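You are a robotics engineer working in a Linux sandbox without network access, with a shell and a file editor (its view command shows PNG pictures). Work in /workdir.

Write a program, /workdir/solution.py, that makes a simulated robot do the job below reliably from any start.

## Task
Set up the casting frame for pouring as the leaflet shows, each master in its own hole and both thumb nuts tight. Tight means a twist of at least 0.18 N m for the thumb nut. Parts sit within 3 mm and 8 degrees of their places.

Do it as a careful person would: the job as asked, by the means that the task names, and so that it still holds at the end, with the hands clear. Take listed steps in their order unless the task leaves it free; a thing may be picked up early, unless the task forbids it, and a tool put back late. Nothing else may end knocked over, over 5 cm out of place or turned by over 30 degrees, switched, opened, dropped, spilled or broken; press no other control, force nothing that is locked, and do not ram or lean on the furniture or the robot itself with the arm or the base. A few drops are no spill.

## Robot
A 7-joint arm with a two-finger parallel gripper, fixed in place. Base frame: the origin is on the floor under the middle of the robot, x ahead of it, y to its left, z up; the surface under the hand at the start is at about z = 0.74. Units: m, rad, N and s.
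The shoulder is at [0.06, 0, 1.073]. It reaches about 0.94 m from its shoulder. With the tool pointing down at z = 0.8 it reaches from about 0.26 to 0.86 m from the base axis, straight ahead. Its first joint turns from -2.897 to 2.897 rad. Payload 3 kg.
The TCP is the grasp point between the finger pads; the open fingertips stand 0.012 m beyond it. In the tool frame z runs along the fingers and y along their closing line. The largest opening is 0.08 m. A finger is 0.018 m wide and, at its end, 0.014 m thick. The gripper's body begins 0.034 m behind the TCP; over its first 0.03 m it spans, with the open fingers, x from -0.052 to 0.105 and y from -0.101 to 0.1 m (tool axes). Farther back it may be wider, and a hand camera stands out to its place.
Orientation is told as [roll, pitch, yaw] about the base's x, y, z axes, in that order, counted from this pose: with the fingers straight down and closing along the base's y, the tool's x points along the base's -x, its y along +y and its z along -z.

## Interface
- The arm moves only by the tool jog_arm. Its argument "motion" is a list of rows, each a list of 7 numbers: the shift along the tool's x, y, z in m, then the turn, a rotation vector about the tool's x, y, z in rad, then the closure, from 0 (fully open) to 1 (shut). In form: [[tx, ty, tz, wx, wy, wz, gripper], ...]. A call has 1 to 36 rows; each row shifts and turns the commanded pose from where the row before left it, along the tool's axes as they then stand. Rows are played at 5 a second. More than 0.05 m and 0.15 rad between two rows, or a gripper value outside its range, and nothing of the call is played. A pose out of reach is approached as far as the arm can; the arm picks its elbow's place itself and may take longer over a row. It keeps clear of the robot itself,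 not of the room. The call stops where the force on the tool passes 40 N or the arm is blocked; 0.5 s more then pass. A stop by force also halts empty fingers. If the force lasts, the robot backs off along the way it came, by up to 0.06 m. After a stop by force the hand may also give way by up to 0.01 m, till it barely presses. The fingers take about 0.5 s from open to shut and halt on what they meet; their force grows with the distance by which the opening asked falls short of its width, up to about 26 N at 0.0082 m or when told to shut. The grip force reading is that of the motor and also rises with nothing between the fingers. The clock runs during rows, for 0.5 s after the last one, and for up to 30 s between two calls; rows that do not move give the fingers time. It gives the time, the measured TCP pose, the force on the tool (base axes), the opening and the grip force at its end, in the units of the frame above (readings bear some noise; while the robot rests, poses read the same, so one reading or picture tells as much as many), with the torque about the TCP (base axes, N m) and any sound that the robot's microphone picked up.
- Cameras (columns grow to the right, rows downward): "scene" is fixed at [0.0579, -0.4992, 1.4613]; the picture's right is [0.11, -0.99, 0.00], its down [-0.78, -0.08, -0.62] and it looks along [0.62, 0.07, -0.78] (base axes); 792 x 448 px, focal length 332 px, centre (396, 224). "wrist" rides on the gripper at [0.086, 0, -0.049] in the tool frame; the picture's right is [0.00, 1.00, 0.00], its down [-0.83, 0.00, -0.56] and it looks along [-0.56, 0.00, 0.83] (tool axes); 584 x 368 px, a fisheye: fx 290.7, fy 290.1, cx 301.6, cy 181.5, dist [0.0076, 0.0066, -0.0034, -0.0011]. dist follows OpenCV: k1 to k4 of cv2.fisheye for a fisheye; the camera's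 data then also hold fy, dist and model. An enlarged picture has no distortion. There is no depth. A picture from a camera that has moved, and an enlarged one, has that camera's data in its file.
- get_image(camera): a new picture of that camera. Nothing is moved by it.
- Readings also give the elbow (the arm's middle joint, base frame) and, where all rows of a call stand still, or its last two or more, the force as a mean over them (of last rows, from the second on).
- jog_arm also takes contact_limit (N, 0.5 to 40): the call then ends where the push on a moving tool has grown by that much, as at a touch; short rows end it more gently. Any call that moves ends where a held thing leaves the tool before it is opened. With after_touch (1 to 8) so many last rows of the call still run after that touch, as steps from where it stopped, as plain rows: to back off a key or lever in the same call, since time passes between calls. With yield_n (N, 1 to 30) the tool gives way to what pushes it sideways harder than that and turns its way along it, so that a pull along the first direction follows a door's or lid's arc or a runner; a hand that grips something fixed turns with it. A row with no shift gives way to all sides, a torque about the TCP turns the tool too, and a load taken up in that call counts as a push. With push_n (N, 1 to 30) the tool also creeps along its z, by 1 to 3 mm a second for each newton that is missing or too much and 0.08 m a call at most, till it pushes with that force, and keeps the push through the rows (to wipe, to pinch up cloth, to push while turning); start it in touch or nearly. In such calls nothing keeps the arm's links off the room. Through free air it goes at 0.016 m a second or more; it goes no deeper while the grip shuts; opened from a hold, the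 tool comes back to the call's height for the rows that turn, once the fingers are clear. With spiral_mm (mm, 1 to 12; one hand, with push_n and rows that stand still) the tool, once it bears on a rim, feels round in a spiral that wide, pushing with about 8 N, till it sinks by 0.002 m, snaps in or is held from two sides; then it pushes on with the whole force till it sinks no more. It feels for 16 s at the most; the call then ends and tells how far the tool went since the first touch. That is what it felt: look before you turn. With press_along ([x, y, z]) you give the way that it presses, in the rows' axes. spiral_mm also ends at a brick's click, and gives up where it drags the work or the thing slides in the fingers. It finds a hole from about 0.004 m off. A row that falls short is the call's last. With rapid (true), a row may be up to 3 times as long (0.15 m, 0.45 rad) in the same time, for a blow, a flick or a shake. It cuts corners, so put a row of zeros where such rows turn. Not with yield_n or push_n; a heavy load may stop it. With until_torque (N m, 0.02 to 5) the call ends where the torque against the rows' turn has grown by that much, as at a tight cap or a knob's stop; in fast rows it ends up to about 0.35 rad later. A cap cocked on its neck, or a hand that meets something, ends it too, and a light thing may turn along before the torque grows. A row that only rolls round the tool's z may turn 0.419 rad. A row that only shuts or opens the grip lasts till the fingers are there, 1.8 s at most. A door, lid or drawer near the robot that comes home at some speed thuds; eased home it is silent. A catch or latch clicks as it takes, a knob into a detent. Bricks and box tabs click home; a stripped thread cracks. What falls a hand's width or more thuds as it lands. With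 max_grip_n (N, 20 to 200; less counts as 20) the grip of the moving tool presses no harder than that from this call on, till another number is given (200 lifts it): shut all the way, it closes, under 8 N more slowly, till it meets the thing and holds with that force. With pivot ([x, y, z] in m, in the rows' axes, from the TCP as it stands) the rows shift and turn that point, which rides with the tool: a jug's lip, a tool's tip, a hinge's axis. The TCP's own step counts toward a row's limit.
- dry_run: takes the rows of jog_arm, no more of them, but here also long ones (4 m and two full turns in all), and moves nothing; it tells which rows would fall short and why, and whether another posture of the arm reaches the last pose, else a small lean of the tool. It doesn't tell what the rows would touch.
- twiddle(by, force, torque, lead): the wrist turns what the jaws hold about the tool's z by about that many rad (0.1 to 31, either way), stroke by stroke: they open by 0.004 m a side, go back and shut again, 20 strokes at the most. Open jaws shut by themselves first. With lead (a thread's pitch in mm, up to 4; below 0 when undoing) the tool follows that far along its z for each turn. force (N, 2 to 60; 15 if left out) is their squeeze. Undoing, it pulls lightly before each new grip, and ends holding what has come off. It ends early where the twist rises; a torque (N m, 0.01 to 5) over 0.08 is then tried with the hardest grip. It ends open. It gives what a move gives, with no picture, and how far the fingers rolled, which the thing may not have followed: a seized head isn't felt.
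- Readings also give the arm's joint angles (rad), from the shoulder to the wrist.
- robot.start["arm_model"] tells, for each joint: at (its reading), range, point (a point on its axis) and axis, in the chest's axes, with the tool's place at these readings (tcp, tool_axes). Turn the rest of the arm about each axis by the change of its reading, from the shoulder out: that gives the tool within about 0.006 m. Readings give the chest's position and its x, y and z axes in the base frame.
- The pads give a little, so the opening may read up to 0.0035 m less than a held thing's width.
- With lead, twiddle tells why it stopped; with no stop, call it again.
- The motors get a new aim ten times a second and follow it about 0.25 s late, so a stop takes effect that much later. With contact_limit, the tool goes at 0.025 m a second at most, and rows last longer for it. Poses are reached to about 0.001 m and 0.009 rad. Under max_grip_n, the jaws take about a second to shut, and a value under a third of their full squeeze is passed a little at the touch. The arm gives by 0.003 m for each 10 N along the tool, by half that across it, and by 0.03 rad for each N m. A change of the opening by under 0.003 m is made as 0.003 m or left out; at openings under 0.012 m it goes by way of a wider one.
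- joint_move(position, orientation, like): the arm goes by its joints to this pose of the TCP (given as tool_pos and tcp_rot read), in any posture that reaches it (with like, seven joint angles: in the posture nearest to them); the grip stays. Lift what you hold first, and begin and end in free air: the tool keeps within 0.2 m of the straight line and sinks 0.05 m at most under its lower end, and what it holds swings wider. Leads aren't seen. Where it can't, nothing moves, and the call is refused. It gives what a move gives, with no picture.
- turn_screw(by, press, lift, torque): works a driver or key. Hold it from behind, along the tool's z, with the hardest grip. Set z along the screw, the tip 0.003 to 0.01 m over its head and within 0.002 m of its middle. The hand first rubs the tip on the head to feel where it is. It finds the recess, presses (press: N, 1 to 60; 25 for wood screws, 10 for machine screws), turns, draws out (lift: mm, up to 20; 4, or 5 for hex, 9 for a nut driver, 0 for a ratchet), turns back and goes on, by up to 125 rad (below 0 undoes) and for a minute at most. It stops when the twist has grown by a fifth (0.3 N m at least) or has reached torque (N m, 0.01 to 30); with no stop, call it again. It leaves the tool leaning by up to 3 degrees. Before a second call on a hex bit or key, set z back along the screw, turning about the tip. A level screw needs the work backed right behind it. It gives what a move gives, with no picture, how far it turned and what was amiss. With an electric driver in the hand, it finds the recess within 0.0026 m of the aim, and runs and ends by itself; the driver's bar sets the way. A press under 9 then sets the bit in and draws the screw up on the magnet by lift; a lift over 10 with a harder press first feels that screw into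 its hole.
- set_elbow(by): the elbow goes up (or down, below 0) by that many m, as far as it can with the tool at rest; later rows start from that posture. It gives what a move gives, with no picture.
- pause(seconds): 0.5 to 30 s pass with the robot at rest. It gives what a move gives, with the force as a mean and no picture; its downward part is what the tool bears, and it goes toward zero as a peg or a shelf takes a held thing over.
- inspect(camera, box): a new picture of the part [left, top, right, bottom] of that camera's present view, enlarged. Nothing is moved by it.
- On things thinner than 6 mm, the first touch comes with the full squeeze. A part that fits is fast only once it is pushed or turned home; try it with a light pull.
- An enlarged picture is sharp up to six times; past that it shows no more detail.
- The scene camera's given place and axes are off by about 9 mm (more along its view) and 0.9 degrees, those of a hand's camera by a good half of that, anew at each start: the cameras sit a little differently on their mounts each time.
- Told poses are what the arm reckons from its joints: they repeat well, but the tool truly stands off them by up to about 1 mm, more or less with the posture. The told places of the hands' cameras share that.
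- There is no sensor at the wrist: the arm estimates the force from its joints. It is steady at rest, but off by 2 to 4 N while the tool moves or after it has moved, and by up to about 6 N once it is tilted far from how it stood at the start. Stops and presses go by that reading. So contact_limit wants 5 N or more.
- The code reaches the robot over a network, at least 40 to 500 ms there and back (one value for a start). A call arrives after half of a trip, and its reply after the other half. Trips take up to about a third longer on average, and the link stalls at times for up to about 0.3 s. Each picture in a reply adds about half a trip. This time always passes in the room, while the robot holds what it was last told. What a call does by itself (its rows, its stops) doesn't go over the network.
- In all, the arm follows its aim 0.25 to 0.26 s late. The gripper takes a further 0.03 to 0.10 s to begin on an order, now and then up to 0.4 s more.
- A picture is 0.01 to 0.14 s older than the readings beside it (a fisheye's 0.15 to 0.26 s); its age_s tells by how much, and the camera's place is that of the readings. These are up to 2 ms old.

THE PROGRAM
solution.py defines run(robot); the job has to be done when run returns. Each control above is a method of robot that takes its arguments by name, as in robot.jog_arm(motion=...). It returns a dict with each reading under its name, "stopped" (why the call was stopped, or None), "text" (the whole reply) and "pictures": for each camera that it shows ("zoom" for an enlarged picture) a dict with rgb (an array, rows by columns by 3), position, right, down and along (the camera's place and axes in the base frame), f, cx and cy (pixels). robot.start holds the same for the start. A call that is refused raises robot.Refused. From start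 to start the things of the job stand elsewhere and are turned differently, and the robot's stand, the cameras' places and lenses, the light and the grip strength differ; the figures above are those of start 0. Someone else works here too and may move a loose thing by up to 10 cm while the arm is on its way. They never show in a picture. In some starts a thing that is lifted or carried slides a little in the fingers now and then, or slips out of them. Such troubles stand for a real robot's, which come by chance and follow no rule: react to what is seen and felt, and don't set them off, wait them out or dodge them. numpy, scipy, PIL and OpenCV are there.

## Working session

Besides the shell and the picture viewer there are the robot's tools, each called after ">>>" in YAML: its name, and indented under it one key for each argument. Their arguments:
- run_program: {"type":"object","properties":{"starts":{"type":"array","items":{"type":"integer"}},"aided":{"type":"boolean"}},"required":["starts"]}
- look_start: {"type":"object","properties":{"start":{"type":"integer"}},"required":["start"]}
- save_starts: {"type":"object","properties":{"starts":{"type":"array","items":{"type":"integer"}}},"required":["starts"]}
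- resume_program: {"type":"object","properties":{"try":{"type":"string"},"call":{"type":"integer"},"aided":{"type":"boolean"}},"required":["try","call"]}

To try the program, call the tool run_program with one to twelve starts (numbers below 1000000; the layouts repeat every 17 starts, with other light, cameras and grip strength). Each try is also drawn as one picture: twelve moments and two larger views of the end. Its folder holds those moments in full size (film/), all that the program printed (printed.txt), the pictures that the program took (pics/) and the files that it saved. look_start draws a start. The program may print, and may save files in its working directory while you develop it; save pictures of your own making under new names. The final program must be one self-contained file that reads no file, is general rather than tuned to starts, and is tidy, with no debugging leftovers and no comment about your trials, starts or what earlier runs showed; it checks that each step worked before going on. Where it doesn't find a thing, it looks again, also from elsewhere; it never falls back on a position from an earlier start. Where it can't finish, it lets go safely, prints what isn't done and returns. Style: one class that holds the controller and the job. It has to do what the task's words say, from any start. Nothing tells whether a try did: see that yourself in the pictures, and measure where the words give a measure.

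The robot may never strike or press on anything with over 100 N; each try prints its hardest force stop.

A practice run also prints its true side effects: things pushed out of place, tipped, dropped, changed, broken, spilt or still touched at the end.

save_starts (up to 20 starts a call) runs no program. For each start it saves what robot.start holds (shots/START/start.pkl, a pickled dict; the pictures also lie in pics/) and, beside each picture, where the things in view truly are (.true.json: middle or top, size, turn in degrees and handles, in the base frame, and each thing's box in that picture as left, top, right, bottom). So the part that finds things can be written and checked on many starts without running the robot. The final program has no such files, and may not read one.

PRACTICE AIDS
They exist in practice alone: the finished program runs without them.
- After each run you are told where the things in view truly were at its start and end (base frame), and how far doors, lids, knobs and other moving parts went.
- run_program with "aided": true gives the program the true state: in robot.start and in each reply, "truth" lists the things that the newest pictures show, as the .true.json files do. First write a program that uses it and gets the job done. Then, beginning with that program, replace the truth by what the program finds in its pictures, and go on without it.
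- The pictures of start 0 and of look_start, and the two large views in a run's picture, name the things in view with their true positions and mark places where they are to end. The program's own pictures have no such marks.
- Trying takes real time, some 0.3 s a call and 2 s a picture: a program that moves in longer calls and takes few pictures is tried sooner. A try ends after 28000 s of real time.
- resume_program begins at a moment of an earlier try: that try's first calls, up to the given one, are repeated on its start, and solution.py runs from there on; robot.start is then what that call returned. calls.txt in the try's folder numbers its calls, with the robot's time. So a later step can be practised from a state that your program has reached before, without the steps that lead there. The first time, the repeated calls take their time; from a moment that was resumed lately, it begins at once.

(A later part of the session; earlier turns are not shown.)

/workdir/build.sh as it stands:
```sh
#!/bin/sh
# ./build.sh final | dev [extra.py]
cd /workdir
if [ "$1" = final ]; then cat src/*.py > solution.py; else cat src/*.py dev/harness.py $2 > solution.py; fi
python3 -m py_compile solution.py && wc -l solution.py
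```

```bash
cd /workdir && cat src/g_job.py
```

```text
    # ---- Moving

    def move(self, path, **options):
        """A jog that must not be stopped."""
        stopped = self.jog(path, **options)
        self.check_hold()
        if stopped:
            raise Setback(f"the arm was stopped: {stopped}")

    def check_hold(self):
        if self.held is not None:
            part, part.pose = self.held, self.tool() @ self.in_hand
            if self.reading["width"] < 2.5 * MM or "left the tool" in (self.reading["stopped"] or ""):
                self.held = part.pose = None
                raise Setback(f"the {part.name} slipped out of the fingers")

    def cruising_height(self, *tools):
        """The TCP's height at which the hand and its load, turned like these poses or as now, pass over studs and parts."""
        points = HAND if self.held is None else np.vstack([HAND, carry(self.in_hand, self.held.kind.corners)])
        hanging = max(-(points @ tool[2, :3]).min() for tool in (self.tool(), *tools))
        tops = [carry(part.pose, part.kind.corners)[:, 2].max() for part in self.parts if part.pose is not None and part is not self.held]
        return max([self.table + STUD_TOP, *tops]) + 25 * MM + max(hanging, 30 * MM)

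    def travel(self, goal):
        """Goes up, round the base and down to a pose in free air."""
        start, end = to_course(self.tool()), to_course(goal)
        courses = [start, start.copy(), end.copy(), end]
        height = self.cruising_height(*map(from_course, np.linspace(start, end, 9)))
        for course in courses[1:3]:
            course[2] = max(course[2], height)
        if abs(end[0] - start[0]) > 0.12 or abs(end[5] - start[5]) > 0.3:
            courses[2:2] = [np.minimum(course, [9, 0.72 - 0.2 * np.sin(max(course[4], 0)), 9, 9, 9, 9]) for course in courses[1:3]]
        path = []
        for a, b in zip(courses, courses[1:]):
            length = abs(b[0] - a[0]) * max(a[1], b[1]) + norm((b - a)[1:3])
            count = int(np.ceil(max(length, (abs(b[5] - a[5] + b[0] - a[0]) + norm((b - a)[3:5])) / 3.2) / 0.04))
            path += [from_course(a + (b - a) * (index + 1) / count) for index in range(count)]
        self.move(path, rest=2)
        for remedy in "jog", "joints", "jog":
            miss = inverse(goal) @ self.tool()
            twisted = self.held is None and abs(self.reading["joint angles"][2]) > 1.3
            if norm(miss[:3, 3]) < 4 * MM and norm(turn_of(miss)) < 0.03 and not twisted:
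                break
            if remedy == "jog":
                self.move([goal], step=0.02, rest=2)
            else:
                self.change_posture(goal)

    def change_posture(self, goal):
        """Goes by the joints to high over a pose, in the usual posture, if the arm can."""
        high = shifted(goal, max(0, self.cruising_height(goal) + 0.05 - goal[2, 3]) * UP)
        self.jog([shifted(self.tool(), max(0, high[2, 3] - self.tool()[2, 3]) * UP)])
        with suppress(self.robot.Refused):
            self.reading = self.robot.joint_move(
                position=high[:3, 3].tolist(), like=self.postures([high])[0][0].tolist(),
                orientation=Rotation.from_matrix((high @ FINGERS_DOWN)[:3, :3]).as_euler("xyz").tolist())

    def lower(self, goal, limit=8):
        """Comes straight down to a pose, mending its line on the way. Tells whether it touched something."""
        for height, step in (25 * MM, 10 * MM), (7 * MM, 4 * MM), (2 * MM, 2 * MM), (0, 1 * MM):
            above = self.tool()[2, 3] - goal[2, 3]
            if above > height + MM or height == 0:
                path = [shifted(goal, max(height, above - 3 * MM) * UP), shifted(goal, height * UP)]
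                stopped = self.jog(path, step=step, contact_limit=limit)
                self.check_hold()
                if stopped:
                    return True
        return False

    def rise(self, by):
        self.move([shifted(self.tool(), by * UP)], step=0.012)

    def withdraw(self):
        self.rise(max(0, self.cruising_height() - self.tool()[2, 3]))

    # ---- Handling

    def open_around(self, tool, width):
        """Opens the fingers beyond a width, as far as there is room at this pose."""
        openings = np.minimum(width + np.array([22, 16, 12, 30, 40, 50, 60, 8]) * MM, 0.08)
        costs = self.hindrance(np.array([tool] * len(openings)), openings, self.relief(tool[:3, 3]))
        self.set_opening(openings[costs.argmin() if np.isfinite(costs).any() else -1])

    def pick(self, part, grasp):
        """Checks from just above that the part is still there, grips it and lifts it."""
        shape, tool = part.kind, part.pose @ grasp.tool
        self.open_around(tool, grasp.width)
        top = carry(part.pose, shape.corners)[:, 2].max()
        self.travel(shifted(tool, (top + 45 * MM - tool[2, 3]) * UP))
        point = carry(part.pose, shape.middle)
        view = self.snap(point, shape.radius + 15 * MM)
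        placed, score = self.fit(shape, [view], [self.cover(view, point, part)], part.pose, (0.7, 0.7, 0.1, 0.1, 0.1, 0.5), coarse=(3,))
        if score < 0.3:
            self.lose(part, "has been moved")
        if self.lower(placed @ grasp.tool) and (self.tool() - placed @ grasp.tool)[2, 3] > 2 * MM:
            raise Setback(f"the hand met something on its way to the {part.name}")
        part.tried.append(grasp)
        self.set_opening(0, max_grip_n=GRIP)
        self.jog([], rest=2)
        if abs(self.reading["width"] + MM - grasp.width) > 4 * MM:
            self.set_opening(max(self.reading["width"], grasp.width) + RELEASE)
            self.lose(part, "is not between the fingers as it should be")
        self.held, self.contact, self.tight = part, grasp.contact, False
        self.in_hand = self.gripped = self.settled(shape, inverse(self.tool()) @ placed)
        stopped = self.jog([shifted(self.tool(), 16 * MM * UP)], step=4 * MM, contact_limit=25)
        self.check_hold()
        if stopped:
            self.release()
            raise Setback(f"the {part.name} does not come free")

    def settled(self, shape, in_hand):
        """A part's pose in the hand once the pads have centred it and squared its flat faces."""
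        if not shape.small:
            across = in_hand[:3, np.abs(in_hand[1, :3]).argmax()]
            in_hand = about(carry(in_hand, self.contact), np.cross(across, [0, np.sign(across[1]), 0])) @ in_hand
        return shifted(in_hand, [0, -carry(in_hand, self.contact)[1], 0])

    def measure_held(self):
        """Measures how the part sits in the fingers: much as it was gripped, unless it has plainly slid."""
        part, shape = self.held, self.held.kind
        point = carry(self.tool() @ self.in_hand, shape.middle)
        view = self.snap(point, shape.radius + 12 * MM) if shape.small else self.snap()
        cover, gripped = self.cover(view, point, part), view.tool @ self.gripped
        if shape.small and self.share_in_view(view, cover, part) < 0.5 * self.share_in_view(view, self.hand_cover(view), part):
            return
        frame = view.tool @ pose(carry(self.gripped, self.contact))
        placed, score = self.fit(shape, [view], [cover], gripped, SMALL_IN_HAND if shape.small else FLAT_IN_HAND, frame, coarse=())
        for drop in (0, 6 * MM) if shape.small and score < 0.85 else ():
            slid, better = self.fit(shape, [view], [cover], shifted(gripped, -drop * UP), SLID_IN_HAND, frame)
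            if better > score + 0.1:
                placed, score = slid, better - 0.08
                self.gripped = inverse(view.tool) @ slid
        if shape.small and score < 0.35:
            raise Setback(f"the {part.name} does not sit in the fingers as it should")
        self.in_hand, part.pose = inverse(view.tool) @ placed, placed

    def release(self):
        """Opens a little, so that the part comes to rest between the fingers, and only then wider."""
        self.held.pose, self.held = self.tool() @ self.in_hand, None
        width = self.reading["width"]
        self.set_opening(width + RELEASE)
        self.jog([], rest=2)
        self.open_around(self.tool(), width)
        self.withdraw()

    def holding_pose(self, goal):
        """The tool's pose for the held part at a goal."""
        shape = self.held.kind
        return (goal if shape.turns else self.nearest_twin(shape, goal, self.tool() @ self.in_hand)) @ inverse(self.in_hand)

    def has_room(self, tool):
        """Whether the hand, as wide open as its load lets it be, fits at this pose."""
        relief = self.relief(tool[:3, 3], margins=(1, 1))
        return np.isfinite(self.effort(shifted(tool, 2 * MM * UP)[None], np.array([self.reading["width"] + 4 * MM]), relief)[0])

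    def set_down(self, goal, checked=True):
        """Puts the held part on the table."""
        self.travel(shifted(goal @ inverse(self.in_hand), 30 * MM * UP))
        if checked:
            self.measure_held()
        tool = goal @ inverse(self.in_hand)
        if checked and not self.has_room(tool):
            raise Setback(f"the hand has no room with the {self.held.name} as it is held")
        if not self.lower(shifted(tool, 3 * MM * UP)):
            self.jog([shifted(tool, -4 * MM * UP)], step=0.7 * MM, contact_limit=5)
        if self.held.kind.small and 0.1 < tilt_of(goal) < 0.7:
            self.stand_up()
        self.release()

    def stand_up(self):
        """Presses the held part, which leans, on the table and draws it upright: it swivels between the pads."""
        tool, corners = self.tool(), self.held.kind.corners
        angle = np.arctan2(tool[2, 0], tool[2, 2]) - np.arctan2(self.in_hand[0, 2], self.in_hand[2, 2])
        leaning = tool @ self.in_hand
        self.in_hand = about(carry(self.in_hand, self.contact), (0, angle, 0)) @ self.in_hand
        standing = tool @ self.in_hand
        draw = (leaning - standing)[:3, 3]
        draw[2] = carry(leaning, corners)[:, 2].min() - carry(standing, corners)[:, 2].min()
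        pressed = shifted(tool, -PRESS * UP)
        self.move([pressed, shifted(pressed, draw), shifted(tool, draw)], step=MM, rest=1)

    def insert(self, goal):
        """Lines the held part up with the plate by sight and lowers it home, trying a little aside where it is stopped."""
        part, place = self.held, inverse(self.plate) @ goal
        entry, slack, push, stride = INSERTIONS.get(part.name, INSERTIONS["master"])
        self.travel(shifted(goal @ inverse(self.in_hand), (max(entry, 40 * MM) + 25 * MM) * UP))
        self.measure_held()
        if not self.track_plate([self.snap(self.plate[:3, 3], 0.2)]):
            raise Setback("the plate is not where it was")
        if not self.has_room(self.holding_pose(self.plate @ place)):
            raise Setback(f"the hand has no room with the {part.name} as it is held")
        for aside in ASIDE:
            if self.lower(shifted(self.holding_pose(self.plate @ place), (entry + 5 * MM) * UP)):
                self.rise(8 * MM)
            self.measure_held()
            self.track_plate([self.snap(self.plate[:3, 3], 0.2)])
            tool = self.holding_pose(self.plate @ place)
            tool = shifted(tool, aside @ [stride * np.cross(UP, tool[:3, 1]), tool[:3, 1] * [1, 1, 0]])
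            if not self.lower(shifted(tool, (entry + MM) * UP), push):
                self.jog([shifted(tool, -8 * MM * UP)], step=1.2 * MM, contact_limit=push)
                self.check_hold()
            if part.pose[2, 3] - (self.plate @ place)[2, 3] < slack:
                return
            self.rise(max(8 * MM, (self.plate @ place)[2, 3] + entry + 9 * MM - part.pose[2, 3]))
        raise Setback(f"the {part.name} does not go home")

    def sight_nut(self, nut):
        """Measures a nut on its stud. Gives the pose in which the upright hand, rolled as now, grips it."""
        view = self.snap(carry(nut.pose, nut.kind.middle), 30 * MM)
        placed, score = self.fit(nut.kind, [view], [self.hand_cover(view)], pose(nut.pose[:3, 3]), (1.5, 1.5, 2, 1, 1, 1), coarse=(4, 2))
        if score < 0.5:
            nut.done = False
            raise Setback("a thumb nut is not seen on its stud")
        nut.pose = placed
        return upright(placed[:3, 3] + 16 * MM * UP, yaw_of(view.tool @ FINGERS_DOWN)) @ FINGERS_DOWN

    def straddle(self, nut):
        """Brings the open fingers down round a nut on its stud."""
        self.withdraw()
        self.set_opening(NUT_OPENING)
        self.travel(upright(nut.pose[:3, 3] + 45 * MM * UP, polar(nut.pose[:3, 3])[0]) @ FINGERS_DOWN)
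        if self.lower(self.sight_nut(nut)):
            raise Setback("the hand met something on its way to a thumb nut")

    def run_down(self, nut):
        """Runs a nut to just over its seat: any further, and it would tip the bar while the other end is free."""
        self.straddle(nut)
        for _ in range(8):
            self.move([self.sight_nut(nut)], step=2 * MM, rest=1)
            gap = nut.pose[2, 3] - (self.plate @ nut.place)[2, 3]
            if gap < 1.6 * MM:
                return
            turn = min(12, (gap - 1.1 * MM) / LEAD * 2 * np.pi)
            self.reading = self.robot.twiddle(by=float(turn), force=15, torque=TIGHT, lead=LEAD / MM)
            jammed = self.reading["stopped"]
            self.set_opening(NUT_OPENING)
            if jammed and gap < 2.5 * MM:
                return
        raise Setback("a thumb nut does not run down its stud")

    def twist_nut(self):
        """Turns the nut between the fingers with the hardest grip, which slips once the nut is tight, and tries it.

        Tells whether the nut then stood the torque at once.
        """
        def rolled(*angles):
            return [centred @ upright((0, 0, 0), angle) for angle in angles]

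        centred = self.tool()
        self.move(rolled(-1.3), rest=1)
        self.set_opening(0, max_grip_n=200)
        self.move(rolled(1.2), rest=1)
        self.set_opening(NUT_OPENING)
        self.move(rolled(-0.6, -0.45), rest=1)
        self.set_opening(0)
        stopped = self.jog(rolled(0.25), step=5 * MM, until_torque=TIGHT) or ""
        self.set_opening(NUT_OPENING)
        return "torque" in stopped

    def tighten_nuts(self):
        """Runs both nuts down and twists them by turns: often enough to close their gaps, and till both stand the torque."""
        nuts = [part for part in self.parts if part.kind.family == "nut"]
        for nut in nuts:
            self.run_down(nut)
        for count in range(1, 9):
            firm = []
            for nut in nuts:
                self.straddle(nut)
                firm.append(self.twist_nut())
            if all(firm) and count >= 3:
                self.tight = True
                return self.withdraw()
        raise Unfinished("the thumb nuts do not stand the torque")

    def rake(self, tool, pull, opening):
        """Sets the fingers down at a pose and draws what stands before them along the table."""
        self.set_opening(opening)
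        self.travel(shifted(tool, 60 * MM * UP))
        if self.lower(tool):
            raise Setback("the hand met something on its way down")
        self.jog([shifted(tool, pull)], step=4 * MM, contact_limit=25)
        self.move([shifted(self.tool(), -5 * MM * pull / norm(pull))], step=2 * MM)
        self.withdraw()

    def drag(self, tool, route):
        """Presses the fingertips on what lies under this pose and slides it along the table."""
        self.set_opening(RAKE / 2)
        self.travel(shifted(tool, 60 * MM * UP))
        if not self.lower(tool):
            self.jog([shifted(tool, -15 * MM * UP)], step=MM, contact_limit=6)
        self.jog([shifted(self.tool(), shift) for shift in route], step=5 * MM, push_n=10, press_along=(-tool[2, :3]).tolist())
        self.withdraw()

    # ---- The job

    def is_home(self, part):
        """Whether a part sits at its place; for a nut it is enough to be on its stud."""
        miss = inverse(self.nearest_twin(part.kind, self.plate @ part.place, part.pose)) @ part.pose
        x, y, z = carry(miss, part.kind.middle) - part.kind.middle
        aside, above, turned = {"nut": (6, 12, 15), "master": (2.6, 2, 6)}.get(part.kind.family, (2.6, 2, 4))
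        return np.hypot(x, y) < aside * MM and -4 * MM < z < above * MM and norm(turn_of(miss)) < np.radians(turned)

    def empty_hand(self):
        """Lifts the hand clear, and sets what it holds down on the table, even if the fingers get there first."""
        self.jog([shifted(self.tool(), max(0, self.cruising_height() - self.tool()[2, 3]) * UP)], step=0.012)
        self.check_hold()
        for short in (2 * MM, 8 * MM, 20 * MM) if self.held is not None else ():
            grasp = SimpleNamespace(tool=inverse(self.in_hand) @ pose(-short * UP), contact=self.contact, width=self.reading["width"] + 2 * MM)
            pairing = self.plan_parking(self.held, [grasp], np.zeros(1))
            if pairing:
                self.set_down(pairing[1], checked=False)
                break
        if self.held is not None:
            raise Unfinished(f"there is no room to set the {self.held.name} down")
        self.set_opening(0.08)

    def draw_plate_near(self):
        """Tows the plate a little by its near stud, if the far stud is beyond the upright hand's reach."""
        near, far = sorted(carry(self.plate, block((-106, 106), (0,), (84,))), key=lambda stud: polar(stud)[1])
        way = (near - far) / norm(near - far)
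        if polar(far)[1] < UPRIGHT_REACH + 8 * MM:
            return
        rim = carry(self.plate, block(np.sign(way @ self.plate[:3, 0]) * np.array([134]), np.arange(-70, 71, 2), (8,)))
        wanted = (polar(far)[1] - UPRIGHT_REACH) / max(-way @ heading(polar(far)[0]), 0.3)
        run = self.free_run(rim, way, near, None, min(wanted, 40 * MM - self.plate_drawn))
        tool = upright(near - 22 * MM * way, np.arctan2(way[1], way[0])) @ FINGERS_DOWN
        tools = np.array([tool, tool @ upright((0, 0, 0), np.pi)])
        costs = self.effort(tools, np.zeros(2), self.relief(near))
        if run > 5 * MM and np.isfinite(costs).any():
            self.plate_drawn += run
            self.rake(tools[costs.argmin()], (run + 9 * MM) * way, 0)
            self.move_plate(shifted(self.plate, run * way))
            if not self.track_plate(self.close_ups(carry(self.plate, PLATE_TOP * UP), 0.14, None)):
                raise Setback("the plate is not where it was drawn to")

    def make_way(self, part, costs):
        """Parks a part for a new grasp, or parks a neighbour that is in the way, or draws the part into the open."""
        def distance(other):
            return norm(carry(part.pose, part.kind.skin) - carry(other.pose, other.kind.middle)).min()

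        if self.park(part, costs):
            return
        flat = part.kind.family == "wall" and abs(part.pose[2, 1]) > 0.7
        drawing = self.plan_dragging(part) if flat else self.plan_raking(part)
        neighbours = [other for other in self.parts if not other.done and other.pose is not None and other is not part
                      and distance(other) < 0.07 and (part.kind.small and other.kind.small or not drawing)]
        for other in sorted(neighbours, key=distance):
            self.locate(other)
            if self.park(other, self.grasp_costs(other)):
                return
        if not drawing:
            raise Setback(f"there is no way to grasp the {part.name}")
        (self.drag if flat else self.rake)(*drawing)
        part.pose, self.unsure = shifted(part.pose, drawing[1][-1] if flat else drawing[1]), True

    def park(self, part, costs):
        """Takes a part to a roomy spot. Tells whether there was a way to."""
        pairing = self.plan_parking(part, self.grasps(part), costs)
        if pairing:
            self.pick(part, pairing[0])
            self.set_down(pairing[1])
        return bool(pairing)

    def advance(self, part):
        """Measures a part, and either finds it at its place or takes it one move further."""
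        part.moves += 1
        if part.moves > MOST_MOVES:
            raise Unfinished(f"the {part.name} could not be put in its place")
        if part.pose is None:
            raise Setback(f"the {part.name} was not found")
        if part.step < 3:
            self.draw_plate_near()
        self.locate(part)
        part.done = self.is_home(part)
        if part.done:
            return
        if part.kind.family == "nut" and tilt_of(part.pose) > 3.03:
            self.choose_hinge(part)
        costs = self.grasp_costs(part)
        pairing = self.plan_placing(part, costs)
        if pairing is None:
            return self.make_way(part, costs)
        self.pick(part, pairing[0])
        self.insert(pairing[1])
        self.release()

    def review(self):
        """Looks the frame over and takes back as not done what is plainly in view but not at its place.

        From the short walls on, each step's parts lock in all earlier ones, and vouch for them by being at their places.
        """
        views = self.frame_views()
        if not self.track_plate(views):
            raise Setback("the plate is not where it was")
        done = [part for part in self.parts if part.done]
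        latest = max((part.step for part in done), default=0)
        for part in [part for part in done if part.step == latest or latest < 3]:
            covers = [self.cover(view, carry(part.pose, part.kind.middle), part) for view in views]
            if sum(self.share_in_view(view, hidden, part) > 0.6 for view, hidden in zip(views, covers)) > 1:
                start = self.nearest_twin(part.kind, self.plate @ part.place, part.pose)
                start = shifted(start, (part.kind.family == "nut") * (part.pose - start)[2, 3] * UP)
                placed, score = self.fit(part.kind, views, covers, start, (1.5, 1.5, 1.5, 1, 1, 2), coarse=(3,))
                part.pose = placed if score > 0.4 else part.pose
                part.done = score > 0.4 and self.is_home(part)

    def proceed(self):
        """Does what the job needs next. Tells whether the job is finished."""
        if self.unsure:
            self.empty_hand()
            self.survey()
            self.unsure, self.reviewed = False, -1 if any(part.done for part in self.parts) else 1
        part = next((part for part in self.parts if not part.done), None)
        progress = len(STEPS) + self.tight if part is None else part.step
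        if progress > self.reviewed:
            self.review()
            self.reviewed = max(progress, 1)
        elif part is not None:
            self.advance(part)
        elif not self.tight:
            self.tighten_nuts()
        else:
            return True
        return False

    def stand_clear(self):
        """Lets go of what is still held, on the table if there is room, and lifts the open hand."""
        try:
            self.empty_hand()
        except (Unfinished, *self.troubles):
            if self.held is not None:
                self.jog([shifted(self.tool(), (self.table - self.tool()[2, 3]) * UP)], step=4 * MM, contact_limit=6)
                self.held = None
                self.set_opening(self.reading["width"] + RELEASE)
        self.jog([shifted(self.tool(), max(0, self.table + 0.22 - self.tool()[2, 3]) * UP)], step=0.012, rest=2)

    def work(self):
        try:
            for _ in range(MOST_SETBACKS):
                try:
                    while not self.proceed():
                        pass
                    print("The casting frame is set up.")
                    break
                except self.troubles as trouble:
                    print(f"Trying again: {trouble}.")
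                    self.unsure = True
            else:
                raise Unfinished("there were too many setbacks")
        except Unfinished as reason:
            left = [f"placing the {part.name}" for part in self.parts if not part.done] + ["tightening the nuts"] * (not self.tight)
            print(f"Stopped, since {reason}. Not done: {', '.join(left) or 'the last check'}.")
        self.stand_clear()


def run(robot):
    FrameSetter(robot).work()
```

```bash
cd /workdir && cat dev/harness.py && ./build.sh dev
```

```text
import pickle, time, sys, traceback, functools
LOG = open('log.txt', 'w'); DEPTH = [0]; COUNT = [0]; T0 = time.time()
np.set_printoptions(precision=1, suppress=True, linewidth=200)
def ps(T): return 'None' if T is None else '[%.1f %.1f %.1f y%.1f t%.1f]' % (*(T[:3, 3] * 1e3), np.degrees(yaw_of(T)), np.degrees(tilt_of(T)))
def log(s, *a): print('%6.1f #%d' % (s.reading.get('time_s', 0), s.robot.n), ' ' * DEPTH[0], *a, file=LOG, flush=True)
def state(s): return dict(mount=s.mount, gains=s.gains, table=s.table, plate=s.plate, leaflet=s.leaflet, offset=s.offset.copy(), closure=s.closure, in_hand=s.in_hand,
    held=None if s.held is None else [p is s.held for p in s.parts].index(True), parts=[{k: v for k, v in vars(p).items() if k != 'kind'} for p in s.parts], n=s.robot.n,
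    gripped=s.gripped, contact=s.contact, plate_drawn=s.plate_drawn, unsure=s.unsure, tight=s.tight, reviewed=s.reviewed)
class Proxy:
    def __init__(self, r): self.r = r; self.n = 0; self.start = r.start; self.Refused = r.Refused; self.truth = {}
    def __getattr__(self, k):
        def f(**kw):
            self.n += 1; out = getattr(self.r, k)(**kw); self.truth = out.get('truth', self.truth)
            if out.get('stopped') or 'until_torque' in kw or k in ('twiddle', 'set_elbow', 'joint_move') or out.get('sound') or 'sound' in out.get('text', ''):
                print('%6.1f #%d' % (out.get('time_s', 0), self.n), '      !', k, (out.get('stopped') or '')[:60], ' '.join(l for l in out['text'].split('\n') if l.split(':')[0] in ('fingers rolled', 'force', 'wrist_torque', 'width') or 'sound' in l or 'heard' in l or (k == 'joint_move' and 'joint' in l)), file=LOG, flush=True)
            return out
        return f
class Dev(FrameSetter):
    def snap(self, *a):
        v = super().snap(*a); COUNT[0] += 1; f = sys._getframe(1); tag = f.f_code.co_name
        while tag in ('look_from', 'close_ups', 'wrapped', '<listcomp>'): f = f.f_back; tag = f.f_code.co_name
        d = dict(vars(v)); d['maps'] = {}; d['rgb'] = cv2.imencode('.png', v.rgb)[1]; d['state'] = state(self); d['truth'] = self.robot.truth
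        pickle.dump(d, open(f'v_{COUNT[0]:03d}_{tag.replace("_", "")}.pkl', 'wb')); v.id = COUNT[0]; return v
def wrap_method(name, show):
    base = getattr(FrameSetter, name)
    def wrapped(s, *a, **k):
        if name in ('advance', 'empty_hand', 'plan_placing', 'tighten_nuts', 'review'): pickle.dump({**state(s), 'bare': s.bare, 'raised': s.raised}, open(f'state_{s.robot.n:04d}_{name}.pkl', 'wb'))
        if name in ('tighten_nuts', 'review', 'stand_clear'): log(s, '=====', name)
        if name in ('advance', 'twist_nut') and time.time() - T0 > BUDGET: raise Unfinished('the time for this trial is up')
        if name == 'advance': log(s, '=====', a[0].name, 'move', a[0].moves, [p is a[0] for p in s.parts].index(True), 'real %.0f' % (time.time() - T0))
        try: r = base(s, *a, **k)
        except Setback as e:
            if not getattr(e, 'seen', 0): log(s, 'SETBACK in', name, e); e.seen = 1
            raise
        t = show(s, r, *a, **k)
        if t is not None: log(s, name, t)
        return r
    setattr(Dev, name, wrapped)
def rel(s, p):
    if p.pose is None: return 'None'
    return ps(inverse(s.nearest_twin(p.kind, s.plate @ p.place, p.pose)) @ p.pose)
def grasp_text(g): return 'at %s pitch %.0f w %.1f' % (g.tool[:3, 3] * 1e3, np.degrees(np.arccos(min(1, -g.tool[2, 2]))), g.width * 1e3)
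def hand_text(s): return '%s %s' % (s.in_hand[:3, 3] * 1e3, np.degrees(turn_of(FINGERS_DOWN @ s.in_hand)))
def truth_text(s, p):
    c = carry(p.pose, p.kind.middle); T = [t for t in s.robot.truth or [] if p.name in t['name'].replace('locating', '')]
    if not T: return ''
    t = min(T, key=lambda t: norm(np.array(t['centre']) - c))
    return ' TRUE d%s tilt %s vs %.0f' % ((np.array(t['centre']) - c) @ s.tool()[:3, :3] * 1e3, t['tilt'], np.degrees(tilt_of(p.pose)))
def nut_truth(s): return ' TRUE ' + str([(t['name'][:5], t['foot_top_z'][0], t['tilt'], t['yaw']) for t in s.robot.truth or [] if t['name'] in ('thumb nut', 'clamp bar', 'casting plate')])
def final_truth(s): return ' '.join('%s %s' % (p.name, rel(s, p)) for p in s.parts if p.done and p.step > 1)
caller = lambda: sys._getframe(3).f_code.co_name
SHOW = dict(
    advance=lambda *a: None, tighten_nuts=lambda *a: None, review=lambda s, r: [p.name for p in s.parts if not p.done and p.step < s.reviewed + 1], stand_clear=lambda s, r: final_truth(s), empty_hand=lambda s, r, *a: '', rake=lambda s, r, t, p, *o: '%s pull %s force %s' % (ps(t @ FINGERS_DOWN), p * 1e3, s.reading['force']),
    drag=lambda s, r, t, route: '%s by %s force %s' % (ps(t @ FINGERS_DOWN), route[-1] * 1e3, s.reading['force']), calibrate=lambda s, r, v: '%s n%d mount %s %s plate %s' % (r, len(v), s.mount[:3, 3] * 1e3, turn_of(s.mount) * 1e3, ps(s.plate)),
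    spot_parts=lambda s, r, v, least: 'v%d missing %s tilted %s' % (v[0].id, [p.name for p in s.parts if p.pose is None], [p.name + ps(p.pose) for p in s.parts if p.pose is not None and tilt_of(p.pose) > .12]),
    fit_anew=lambda s, r, sh, v, *a: None if caller() == 'spot_parts' else 'v%d %s %.2f' % (v[0].id, ps(r[0]), r[1]),
    fit=lambda s, r, sh, v, c, st, *a, **k: 'v%d %.2f moved %s' % (v[0].id, r[1], ps(inverse(st) @ r[0])) if caller() in ('pick', 'measure_held', 'track_plate', 'review', 'sight_nut') else None,
    fit_plate=lambda s, r, v, st, *a: 'v%d %.2f moved %s' % (v[0].id, r[1], ps(inverse(st) @ r[0])) if caller() == 'track_plate' else None,
    is_home=lambda s, r, p: '%s %s' % (r, rel(s, p)) if norm((s.plate @ p.place - p.pose)[:3, 3]) < .05 else None,
    plan_placing=lambda s, r, *a: r and '%s goal %s' % (grasp_text(r[0]), ps(r[1])), plan_parking=lambda s, r, p, *a: '%s %s' % (p.name, r and '%s goal %s' % (grasp_text(r[0]), ps(r[1]))),
    pick=lambda s, r, p, g: 'width %.1f force %s %s' % (s.reading['width'] * 1e3, s.reading['force'], hand_text(s)),
    measure_held=lambda s, r: hand_text(s) + truth_text(s, s.held),
    lower=lambda s, r, g, *a: '%s miss %s' % (r, (s.tool() - g)[:3, 3] * 1e3),
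    insert=lambda s, r, g: rel(s, s.held), set_down=lambda s, r, g, **k: '', twist_nut=lambda s, r: r, sight_nut=lambda s, r, p: rel(s, p) + nut_truth(s), change_posture=lambda s, r, g: '',
    travel=lambda s, r, g: None if norm((s.tool() - g)[:3, 3]) < .003 else 'miss %s %s' % ((s.tool() - g)[:3, 3] * 1e3, s.reading['joint angles']),
    rise=lambda s, r, b: None if s.held is None else '%.1f' % (b * 1e3))
for name, show in SHOW.items():
    if hasattr(FrameSetter, name): wrap_method(name, show)
def restore(s, d):
    for k, v in d.items():
        if k not in ('parts', 'held', 'n'): setattr(s, k, v)
    for p, q in zip(s.parts, d['parts']): vars(p).update(q)
    s.held = None if d['held'] is None else s.parts[d['held']]
def run(robot):
    pickle.dump(dict(robot.start), open('start.pkl', 'wb'))
    s = Dev(Proxy(robot))
    try: main(s)
    except Exception: traceback.print_exc(file=LOG); LOG.flush(); raise
    pickle.dump({**state(s), 'bare': s.bare, 'raised': s.raised}, open('state_end.pkl', 'wb')); log(s, 'END real %.0f' % (time.time() - T0))
def main(s): s.work()
MOST_SETBACKS, MOST_MOVES = 12, 12
BUDGET = 4500
1986 solution.py
```

>>> run_program:
  starts: [1005,1010]

```text
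start 1005: the program ran to its end; ended at 1642 s after 1031 calls; force stops 0; side effects: none; picture: runs/029_start1005/film.png
truly, at the start (base frame, m): casting plate middle [0.754, -0.118, 0.794], turned 0.0 degrees; locating cone middle [0.465, -0.407, 0.754], turned -129.0 degrees; owl master middle [0.513, -0.228, 0.77], turned 154.0 degrees; cat master middle [0.583, -0.457, 0.768], turned -13.0 degrees; rabbit master middle [0.764, -0.38, 0.767], turned 102.0 degrees; penguin master middle [0.49, -0.044, 0.767], turned -159.0 degrees; mushroom master middle [0.677, -0.465, 0.765], turned -29.0 degrees; pawn master middle [0.557, -0.1, 0.769], turned 117.0 degrees; locating cone middle [0.868, -0.227, 0.754], turned -2.0 degrees; long wall middle [0.691, 0.286, 0.782], turned -85.0 degrees; short wall middle [0.595, 0.278, 0.782], turned -85.0 degrees; long wall middle [0.739, 0.29, 0.782], turned -85.0 degrees; short wall middle [0.643, 0.282, 0.782], turned -85.0 degrees; clamp bar middle [0.803, -0.419, 0.746], turned -98.0 degrees; thumb nut middle [0.767, -0.002, 0.747], turned -49.0 degrees; thumb nut middle [0.574, 0.028, 0.747], turned -119.0 degrees
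truly, at the end (base frame, m): casting plate middle [0.729, -0.118, 0.794], turned 0.0 degrees; locating cone middle [0.782, -0.097, 0.764], turned -89.0 degrees; owl master middle [0.711, -0.139, 0.779], turned -1.0 degrees; cat master middle [0.748, -0.136, 0.777], turned 2.0 degrees; rabbit master middle [0.783, -0.135, 0.776], turned 0.0 degrees; penguin master middle [0.675, -0.097, 0.777], turned 0.0 degrees; mushroom master middle [0.711, -0.098, 0.774], turned 2.0 degrees; pawn master middle [0.746, -0.098, 0.779], turned 132.0 degrees; locating cone middle [0.675, -0.138, 0.764], turned 69.0 degrees; long wall middle [0.743, -0.163, 0.785], turned -180.0 degrees; short wall middle [0.809, -0.117, 0.821], turned 90.0 degrees; long wall middle [0.741, -0.073, 0.785], turned -180.0 degrees; short wall middle [0.643, 0.282, 0.782], turned -85.0 degrees; clamp bar middle [0.803, -0.419, 0.746], turned -98.0 degrees; thumb nut middle [0.767, -0.002, 0.747], turned -49.0 degrees; thumb nut middle [0.574, 0.028, 0.747], turned -119.0 degrees
Trying again: the plate is not where it was.
Trying again: the plate is not where it was.
Trying again: the short wall slipped out of the fingers.
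Stopped, since the short wall could not be put in its place. Not done: placing the short wall, placing the short wall, placing the clamp bar, placing the thumb nut, placing the thumb nut, tightening the nuts.

start 1010: the program ran to its end; ended at 1369 s after 682 calls; force stops 0; side effects: none; picture: runs/029_start1010/film.png
truly, at the start (base frame, m): casting plate middle [0.656, -0.209, 0.794], turned -94.0 degrees; locating cone middle [0.449, -0.32, 0.754], turned 143.0 degrees; owl master middle [0.437, -0.472, 0.77], turned -94.0 degrees; cat master middle [0.468, -0.194, 0.768], turned -139.0 degrees; rabbit master middle [0.808, -0.281, 0.767], turned -177.0 degrees; penguin master middle [0.721, -0.371, 0.767], turned -4.0 degrees; mushroom master middle [0.668, -0.6, 0.752], turned -73.0 degrees; pawn master middle [0.799, -0.13, 0.769], turned -44.0 degrees; locating cone middle [0.805, -0.383, 0.754], turned 156.0 degrees; long wall middle [0.689, 0.101, 0.782], turned -125.0 degrees; short wall middle [0.61, 0.157, 0.782], turned -125.0 degrees; long wall middle [0.728, 0.073, 0.782], turned -125.0 degrees; short wall middle [0.649, 0.129, 0.782], turned -125.0 degrees; clamp bar middle [0.734, -0.531, 0.746], turned -105.0 degrees; thumb nut middle [0.803, -0.214, 0.747], turned 35.0 degrees; thumb nut middle [0.532, -0.242, 0.747], turned -161.0 degrees
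truly, at the end (base frame, m): casting plate middle [0.656, -0.209, 0.794], turned -94.0 degrees; locating cone middle [0.672, -0.264, 0.764], turned -167.0 degrees; owl master middle [0.437, -0.472, 0.77], turned -94.0 degrees; cat master middle [0.468, -0.194, 0.768], turned -139.0 degrees; rabbit master middle [0.808, -0.281, 0.767], turned -177.0 degrees; penguin master middle [0.68, -0.156, 0.777], turned -95.0 degrees; mushroom master middle [0.677, -0.193, 0.774], turned -93.0 degrees; pawn master middle [0.675, -0.228, 0.779], turned 4.0 degrees; locating cone middle [0.807, -0.478, 0.75], turned -176.0 degrees; long wall middle [0.689, 0.101, 0.782], turned -125.0 degrees; short wall middle [0.61, 0.157, 0.782], turned -125.0 degrees; long wall middle [0.728, 0.073, 0.782], turned -125.0 degrees; short wall middle [0.649, 0.129, 0.782], turned -125.0 degrees; clamp bar middle [0.734, -0.531, 0.746], turned -105.0 degrees; thumb nut middle [0.803, -0.214, 0.747], turned 35.0 degrees; thumb nut middle [0.532, -0.242, 0.747], turned -161.0 degrees
Trying again: the cone has been moved.
Trying again: there is no way to grasp the cone.
Trying again: there is no way to grasp the cone.
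Trying again: there is no way to grasp the cone.
Trying again: there is no way to grasp the cone.
Trying again: there is no way to grasp the cone.
Trying again: there is no way to grasp the cone.
Trying again: there is no way to grasp the cone.
Trying again: there is no way to grasp the cone.
Trying again: there is no way to grasp the cone.
Trying again: there is no way to grasp the cone.
Trying again: there is no way to grasp the cone.
Stopped, since there were too many setbacks. Not done: placing the cone, placing the rabbit, placing the owl, placing the cat, placing the long wall, placing the long wall, placing the short wall, placing the short wall, placing the clamp bar, placing the thumb nut, placing the thumb nut, tightening the nuts.
```

```bash
cd /workdir && cut -c1-200 runs/029_start1005/log.txt | grep -v " lower False\| fit v\|fit_plate\|empty_hand\|is_home True" | tail -150
```

```text
 741.7 #460  fit_anew v136 [729.0 -70.0 748.1 y0.4 t0.2] 0.92
 741.7 #460  ===== long wall move 0 9 real 656
 751.6 #466  fit_anew v139 [690.2 288.4 745.5 y94.5 t0.5] 0.86
 751.6 #466  plan_placing at [ 9.  0. 72.] pitch 0 w 6.0 goal [728.9 -160.3 747.8 y0.4 t0.0]
 764.3 #476  pick width 5.5 force [-0.1, 0.4, -1.1] [ 9.3 -0.  72.2] [-0.   0.1 -0. ]
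 768.8 #478  measure_held [ 9.2  0.1 72.2] [-0.  0. -0.]
 768.8 #479  SETBACK in insert the plate is not where it was
 770.8 #480  plan_parking long wall at [ 9.2 -0.1 74.2] pitch 0 w 7.2 goal [444.0 -554.0 739.0 y-45.0 t0.0]
 781.2 #485       ! jog_arm stopped in row 4: the force on the tool changed by as much a force: [0.6, 1.8, -0.2] wrist_torque: [-0.24, 0.27, 0.18] width: 0.0052
 786.6 #489  set_down 
 822.1 #516  spot_parts v145 missing [] tilted []
 822.1 #516  ===== review
 838.4 #522  review []
 838.4 #522  ===== long wall move 1 9 real 723
 849.9 #528  fit_anew v161 [443.0 -553.9 739.0 y-45.0 t0.1] 0.94
 849.9 #528  plan_placing at [18.  0. 72.] pitch 0 w 6.0 goal [729.0 -160.7 747.8 y0.3 t0.0]
 864.4 #538  pick width 5.5 force [0.4, -0.3, -2.1] [18.2 -0.  72. ] [-0.   0.1  0. ]
 869.1 #540  measure_held [18.2  0.3 72. ] [-0.   0.1 -0.2]
 869.1 #541  SETBACK in insert the plate is not where it was
 871.1 #542  plan_parking long wall at [18.1 -0.3 74. ] pitch 0 w 7.5 goal [472.0 -258.0 739.0 y-15.0 t0.0]
 882.0 #548       ! jog_arm stopped in row 7: the force on the tool changed by as much a force: [-0.3, -0.6, -1.2] wrist_torque: [-0.01, 0.01, 0.0] width: 0.0055
 887.1 #552  set_down 
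 921.9 #579  spot_parts v167 missing [] tilted []
 921.9 #579  ===== review
 937.6 #585  review []
 937.6 #585  ===== long wall move 2 9 real 806
 948.6 #591  fit_anew v183 [472.1 -258.6 739.0 y-15.0 t0.0] 0.92
 948.6 #591  plan_placing at [-45.   0.  68.] pitch 0 w 6.0 goal [729.0 -160.6 747.8 y0.3 t0.0]
 963.4 #601  pick width 5.6 force [2.0, 0.1, -1.2] [-45.3  -0.   68.6] [-0.  -0.1 -0. ]
 967.6 #603  measure_held [-44.6   0.   69. ] [-0.   0.4 -0.2]
 974.0 #609  measure_held [-44.5   0.1  69. ] [ 0.   0.4 -0.1]
 980.0 #613       ! jog_arm stopped in row 13: the force on the tool changed by as much  force: [0.6, 0.6, 0.5] wrist_torque: [0.04, -0.03, 0.01] width: 0.0056
 980.0 #613  insert [-0.1 -0.3 0.7 y-0.1 t0.2]
 985.2 #617  ===== long wall move 3 9 real 873
 994.5 #623  fit_anew v191 [729.1 -160.4 748.3 y0.4 t0.3] 0.92
 994.5 #623  ===== review
1002.9 #629  review []
1002.9 #629  ===== short wall move 0 10 real 886
1014.2 #635  fit_anew v197 [594.1 280.9 745.5 y94.7 t0.3] 0.91
1014.2 #635  plan_placing at [18.8  0.  71.9] pitch 12 w 6.0 goal [808.2 -114.3 747.8 y90.3 t0.0]
1030.3 #645  pick width 5.5 force [-0.2, 1.6, -2.4] [ 3.8 -0.  74.2] [ -0.  -11.7  -0. ]
1035.3 #646  travel miss [-1.5 -0.1  3.1] [-0.014, 0.799, -0.101, 1.279, -0.159, 1.045, -1.578]
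1035.3 #647  measure_held [ 3.9  0.2 74.2] [ -0.  -11.7  -0.1]
1039.8 #652  measure_held [ 3.8  0.2 74.2] [ -0.  -11.8  -0.1]
1052.6 #657       ! jog_arm stopped in row 9: the force on the tool changed by as much a force: [1.4, -0.4, -0.8] wrist_torque: [-0.15, 0.3, -0.14] width: 0.0055
1052.6 #657  insert [-2.1 -0.2 32.4 y0.1 t0.2]
1057.1 #661  ===== short wall move 1 10 real 943
1067.0 #667  fit_anew v205 [823.8 -113.8 749.2 y-89.3 t12.9] 0.77
1067.0 #667  is_home False [-0.3 15.8 1.4 y0.4 t12.9]
1067.0 #667  plan_placing at [-18.   0.  72.] pitch 0 w 6.0 goal [808.0 -114.3 747.8 y-89.6 t0.0]
1084.5 #677  pick width 6.3 force [1.0, -0.7, -1.1] [16.6 -0.  72.6] [   0.3   -0.  -180. ]
1086.9 #679  measure_held [16.7  0.1 72.7] [ -0.3   0.  179.9]
1091.2 #684  measure_held [16.8  0.1 72.7] [ -0.3   0.  179.9]
1104.1 #689       ! jog_arm stopped in row 8: the force on the tool changed by as much a force: [1.3, 1.1, 1.0] wrist_torque: [-0.05, -0.02, 0.09] width: 0.0053
1104.1 #689  insert [0.2 1.8 36.9 y-0.1 t0.5]
1108.8 #693  ===== short wall move 2 10 real 1004
1118.7 #699  fit_anew v213 [809.4 -114.6 783.9 y-89.6 t0.0] 0.94
1118.7 #699  is_home False [0.2 1.3 36.1 y-0.0 t0.0]
1118.7 #699  plan_placing at [-27.   0.  72.] pitch 0 w 6.0 goal [808.2 -114.3 747.8 y-89.6 t0.0]
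1135.7 #709  pick width 5.5 force [-0.3, -1.1, -0.9] [26.8 -0.  72. ] [  0.1   0.  180. ]
1137.5 #711  measure_held [26.8  0.2 72. ] [  0.1   0.  179.8]
1141.8 #716  measure_held [26.8  0.2 72. ] [  0.1   0.  179.8]
1154.5 #721       ! jog_arm stopped in row 7: the force on the tool changed by as much a force: [1.9, 1.1, 1.0] wrist_torque: [-0.08, 0.18, -0.05] width: 0.0055
1154.5 #721  insert [-0.1 1.9 36.4 y0.1 t0.6]
1159.4 #725  ===== short wall move 3 10 real 1053
1169.3 #731  fit_anew v221 [809.6 -114.1 784.6 y-89.6 t0.6] 0.90
1169.3 #731  is_home False [-0.4 1.7 36.8 y0.1 t0.6]
1169.3 #731  plan_placing at [-18.8   0.   71.9] pitch 12 w 6.0 goal [807.9 -114.5 747.8 y-89.7 t0.0]
1187.1 #741  pick width 5.5 force [0.6, 1.4, -1.6] [ 3.3 -0.  74. ] [-19.1   0.  179. ]
1188.9 #743  measure_held [ 2.2  0.2 74.1] [-19.9   0.  178.8]
1193.2 #748  measure_held [ 2.2  0.2 74.1] [-19.9   0.  178.8]
1203.6 #752       ! jog_arm stopped in row 36: the force on the tool changed by as much  force: [0.1, 1.1, 0.3] wrist_torque: [-0.19, 0.2, -0.06] width: 0.0055
1203.6 #752  insert [-1.2 0.6 38.0 y-0.3 t0.3]
1208.3 #756  ===== short wall move 4 10 real 1116
1218.4 #762  fit_anew v229 [808.9 -114.3 783.9 y-89.8 t0.1] 0.92
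1218.4 #762  is_home False [0.5 0.4 36.1 y-0.3 t0.1]
1218.4 #762  plan_placing at [27.  0. 72.] pitch 0 w 6.0 goal [808.5 -113.8 747.8 y-89.5 t0.0]
1235.8 #772  pick width 5.5 force [-0.2, 0.9, -1.3] [-26.5   0.   72.1] [  -0.7    0.  -180. ]
1237.5 #774  measure_held [-26.4   0.2  72.2] [  0.8  -0.1 179.9]
1241.8 #779  measure_held [-26.3   0.2  72.2] [  0.9  -0.1 179.9]
1254.3 #784       ! jog_arm stopped in row 8: the force on the tool changed by as much a force: [0.9, 1.1, 2.2] wrist_torque: [-0.24, 0.19, 0.02] width: 0.0055
1254.3 #784  insert [0.2 2.5 35.9 y-0.2 t1.0]
1258.9 #788  ===== short wall move 5 10 real 1171
1269.2 #794  fit_anew v237 [810.3 -114.3 784.5 y-89.8 t0.2] 0.85
1269.2 #794  is_home False [-0.4 1.6 36.7 y0.0 t0.2]
1269.2 #794  plan_placing at [18.8  0.  71.9] pitch 12 w 6.0 goal [808.7 -114.7 747.8 y90.2 t0.0]
1283.1 #804  pick width 5.5 force [1.1, 1.1, -0.6] [ 4.  -0.  74.3] [ -0. -12.   0.]
1291.9 #807  measure_held [ 4.   0.2 74.3] [ -0.  -12.   -0.1]
1296.2 #812  measure_held [ 3.9  0.2 74.3] [ -0.  -12.   -0.1]
1306.9 #816       ! jog_arm stopped in row 36: the force on the tool changed by as much  force: [0.0, 1.1, 0.0] wrist_torque: [-0.32, 0.04, -0.06] width: 0.0055
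1306.9 #816  insert [0.1 -1.3 36.8 y-0.1 t0.3]
1311.9 #820  ===== short wall move 6 10 real 1226
1322.0 #826  fit_anew v245 [809.9 -114.0 784.2 y90.4 t0.2] 0.87
1322.0 #826  is_home False [0.2 -1.8 36.4 y0.1 t0.2]
1322.0 #826  plan_placing at [27.  0. 72.] pitch 0 w 6.0 goal [808.1 -114.2 747.8 y90.3 t0.0]
1339.2 #836  pick width 5.5 force [0.1, 0.2, -0.5] [26.6  0.  72.3] [ 0.  -0.1  0. ]
1341.0 #838  measure_held [26.8  0.2 72.3] [-0.   0.  -0.1]
1345.3 #843  measure_held [26.8  0.2 72.3] [-0.   0.  -0.2]
1357.9 #848       ! jog_arm stopped in row 8: the force on the tool changed by as much a force: [0.4, 1.1, 0.6] wrist_torque: [-0.07, 0.15, 0.0] width: 0.0055
1357.9 #848  insert [0.0 -1.1 36.3 y0.1 t0.4]
1362.4 #852  ===== short wall move 7 10 real 1281
1372.5 #858  fit_anew v253 [809.3 -114.1 784.2 y90.6 t0.1] 0.85
1372.5 #858  is_home False [0.3 -0.7 36.4 y0.3 t0.1]
1372.5 #858  plan_placing at [18.8  0.  71.9] pitch 12 w 6.0 goal [808.6 -114.4 747.8 y90.3 t0.0]
1390.0 #868  pick width 5.5 force [0.7, 0.6, -1.2] [ 3.4 -0.  74.9] [ -0.  -12.3   0. ]
1391.7 #870  measure_held [ 3.   0.2 74.9] [ -0.  -12.4  -0. ]
1395.8 #875  measure_held [ 3.1  0.2 74.9] [ -0.  -12.3  -0.1]
1406.5 #879       ! jog_arm stopped in row 36: the force on the tool changed by as much  force: [-0.8, 0.1, 0.8] wrist_torque: [-0.08, 0.12, 0.05] width: 0.0055
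1406.5 #879  insert [0.2 -0.3 36.3 y0.2 t0.2]
1411.2 #883  ===== short wall move 8 10 real 1327
1421.1 #889  fit_anew v261 [809.4 -113.9 784.5 y90.5 t0.4] 0.91
1421.1 #889  is_home False [0.2 -1.2 36.8 y0.3 t0.4]
1421.1 #889  plan_placing at [-27.   0.  72.] pitch 0 w 6.0 goal [808.3 -114.2 747.8 y90.3 t0.0]
1438.3 #899  pick width 5.5 force [0.5, 0.9, -1.0] [-26.7   0.   72.3] [ 0.   0.2 -0. ]
1439.5 #900       ! jog_arm stopped in row 3: the held thing left the tool; the commande force: [0.5, 0.2, 0.1] wrist_torque: [-0.02, 0.29, -0.03] width: 0.0
1439.5 #900  SETBACK in travel the short wall slipped out of the fingers
1474.4 #928  spot_parts v265 missing [] tilted []
1474.4 #928  ===== review
1489.9 #934  review []
1489.9 #934  ===== short wall move 9 10 real 1401
1499.5 #940  fit_anew v281 [809.5 -114.2 784.2 y-89.1 t0.1] 0.95
1499.5 #940  is_home False [-0.1 0.9 36.4 y0.6 t0.1]
1499.5 #940  plan_placing at [-18.8   0.   71.9] pitch 12 w 6.0 goal [808.6 -114.4 747.8 y-89.7 t0.0]
1517.1 #950  pick width 5.5 force [-0.7, 1.1, -0.4] [ 2.4  0.  75.5] [  19.6    0.  -178.9]
1518.9 #952  measure_held [ 2.8  0.2 75.6] [-19.4   0.  178.9]
1523.2 #957  measure_held [ 2.8  0.2 75.6] [-19.4   0.  178.9]
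1533.9 #961       ! jog_arm stopped in row 36: the force on the tool changed by as much  force: [-0.7, 1.0, 0.7] wrist_torque: [-0.21, 0.12, 0.0] width: 0.0055
1533.9 #961  insert [0.9 0.1 36.3 y-0.1 t0.3]
1538.8 #965  ===== short wall move 10 10 real 1460
1548.9 #971  fit_anew v289 [808.6 -114.4 784.3 y-89.7 t0.2] 0.91
1548.9 #971  is_home False [0.2 0.3 36.5 y-0.1 t0.2]
1548.9 #971  plan_placing at [-27.   0.  72.] pitch 0 w 6.0 goal [808.4 -114.2 747.8 y-89.6 t0.0]
1566.0 #981  pick width 5.5 force [1.1, 2.2, -0.8] [27.3  0.  71.9] [  0.1  -0.  180. ]
1567.8 #983  measure_held [27.3  0.2 71.9] [  0.1   0.  179.9]
1572.3 #988  measure_held [27.2  0.2 71.9] [ -0.    0.  179.8]
1585.0 #993       ! jog_arm stopped in row 7: the force on the tool changed by as much a force: [-0.3, 1.7, 1.6] wrist_torque: [-0.23, 0.1, -0.07] width: 0.0055
1585.0 #993  insert [0.5 1.4 36.3 y-0.3 t0.1]
1589.5 #997  ===== short wall move 11 10 real 1524
1599.4 #1003  fit_anew v297 [809.7 -114.6 784.3 y-89.7 t0.3] 0.93
1599.4 #1003  is_home False [-0.0 1.7 36.5 y-0.1 t0.3]
1599.4 #1003  plan_placing at [-18.8   0.   71.9] pitch 12 w 6.0 goal [807.9 -114.6 747.8 y-89.6 t0.0]
1616.8 #1013  pick width 5.5 force [0.5, 1.5, -0.6] [ 3.1  0.  74.5] [-19.  -0. 179.]
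1618.6 #1015  measure_held [ 3.4  0.2 74.5] [-18.9   0.  178.8]
1622.8 #1020  measure_held [ 3.5  0.2 74.5] [-18.9   0.  178.9]
1633.7 #1024       ! jog_arm stopped in row 36: the force on the tool changed by as much  force: [-1.1, 0.7, 1.4] wrist_torque: [-0.11, 0.1, -0.05] width: 0.0055
1633.7 #1024  insert [0.9 0.8 36.7 y0.0 t0.1]
1638.2 #1028  ===== short wall move 12 10 real 1583
1638.2 #1028  ===== stand_clear
1641.7 #1031  stand_clear long wall [-0.4 0.4 0.8 y0.1 t0.9] long wall [0.1 0.5 0.6 y-0.1 t0.2]
1641.7 #1031  END real 1584
```

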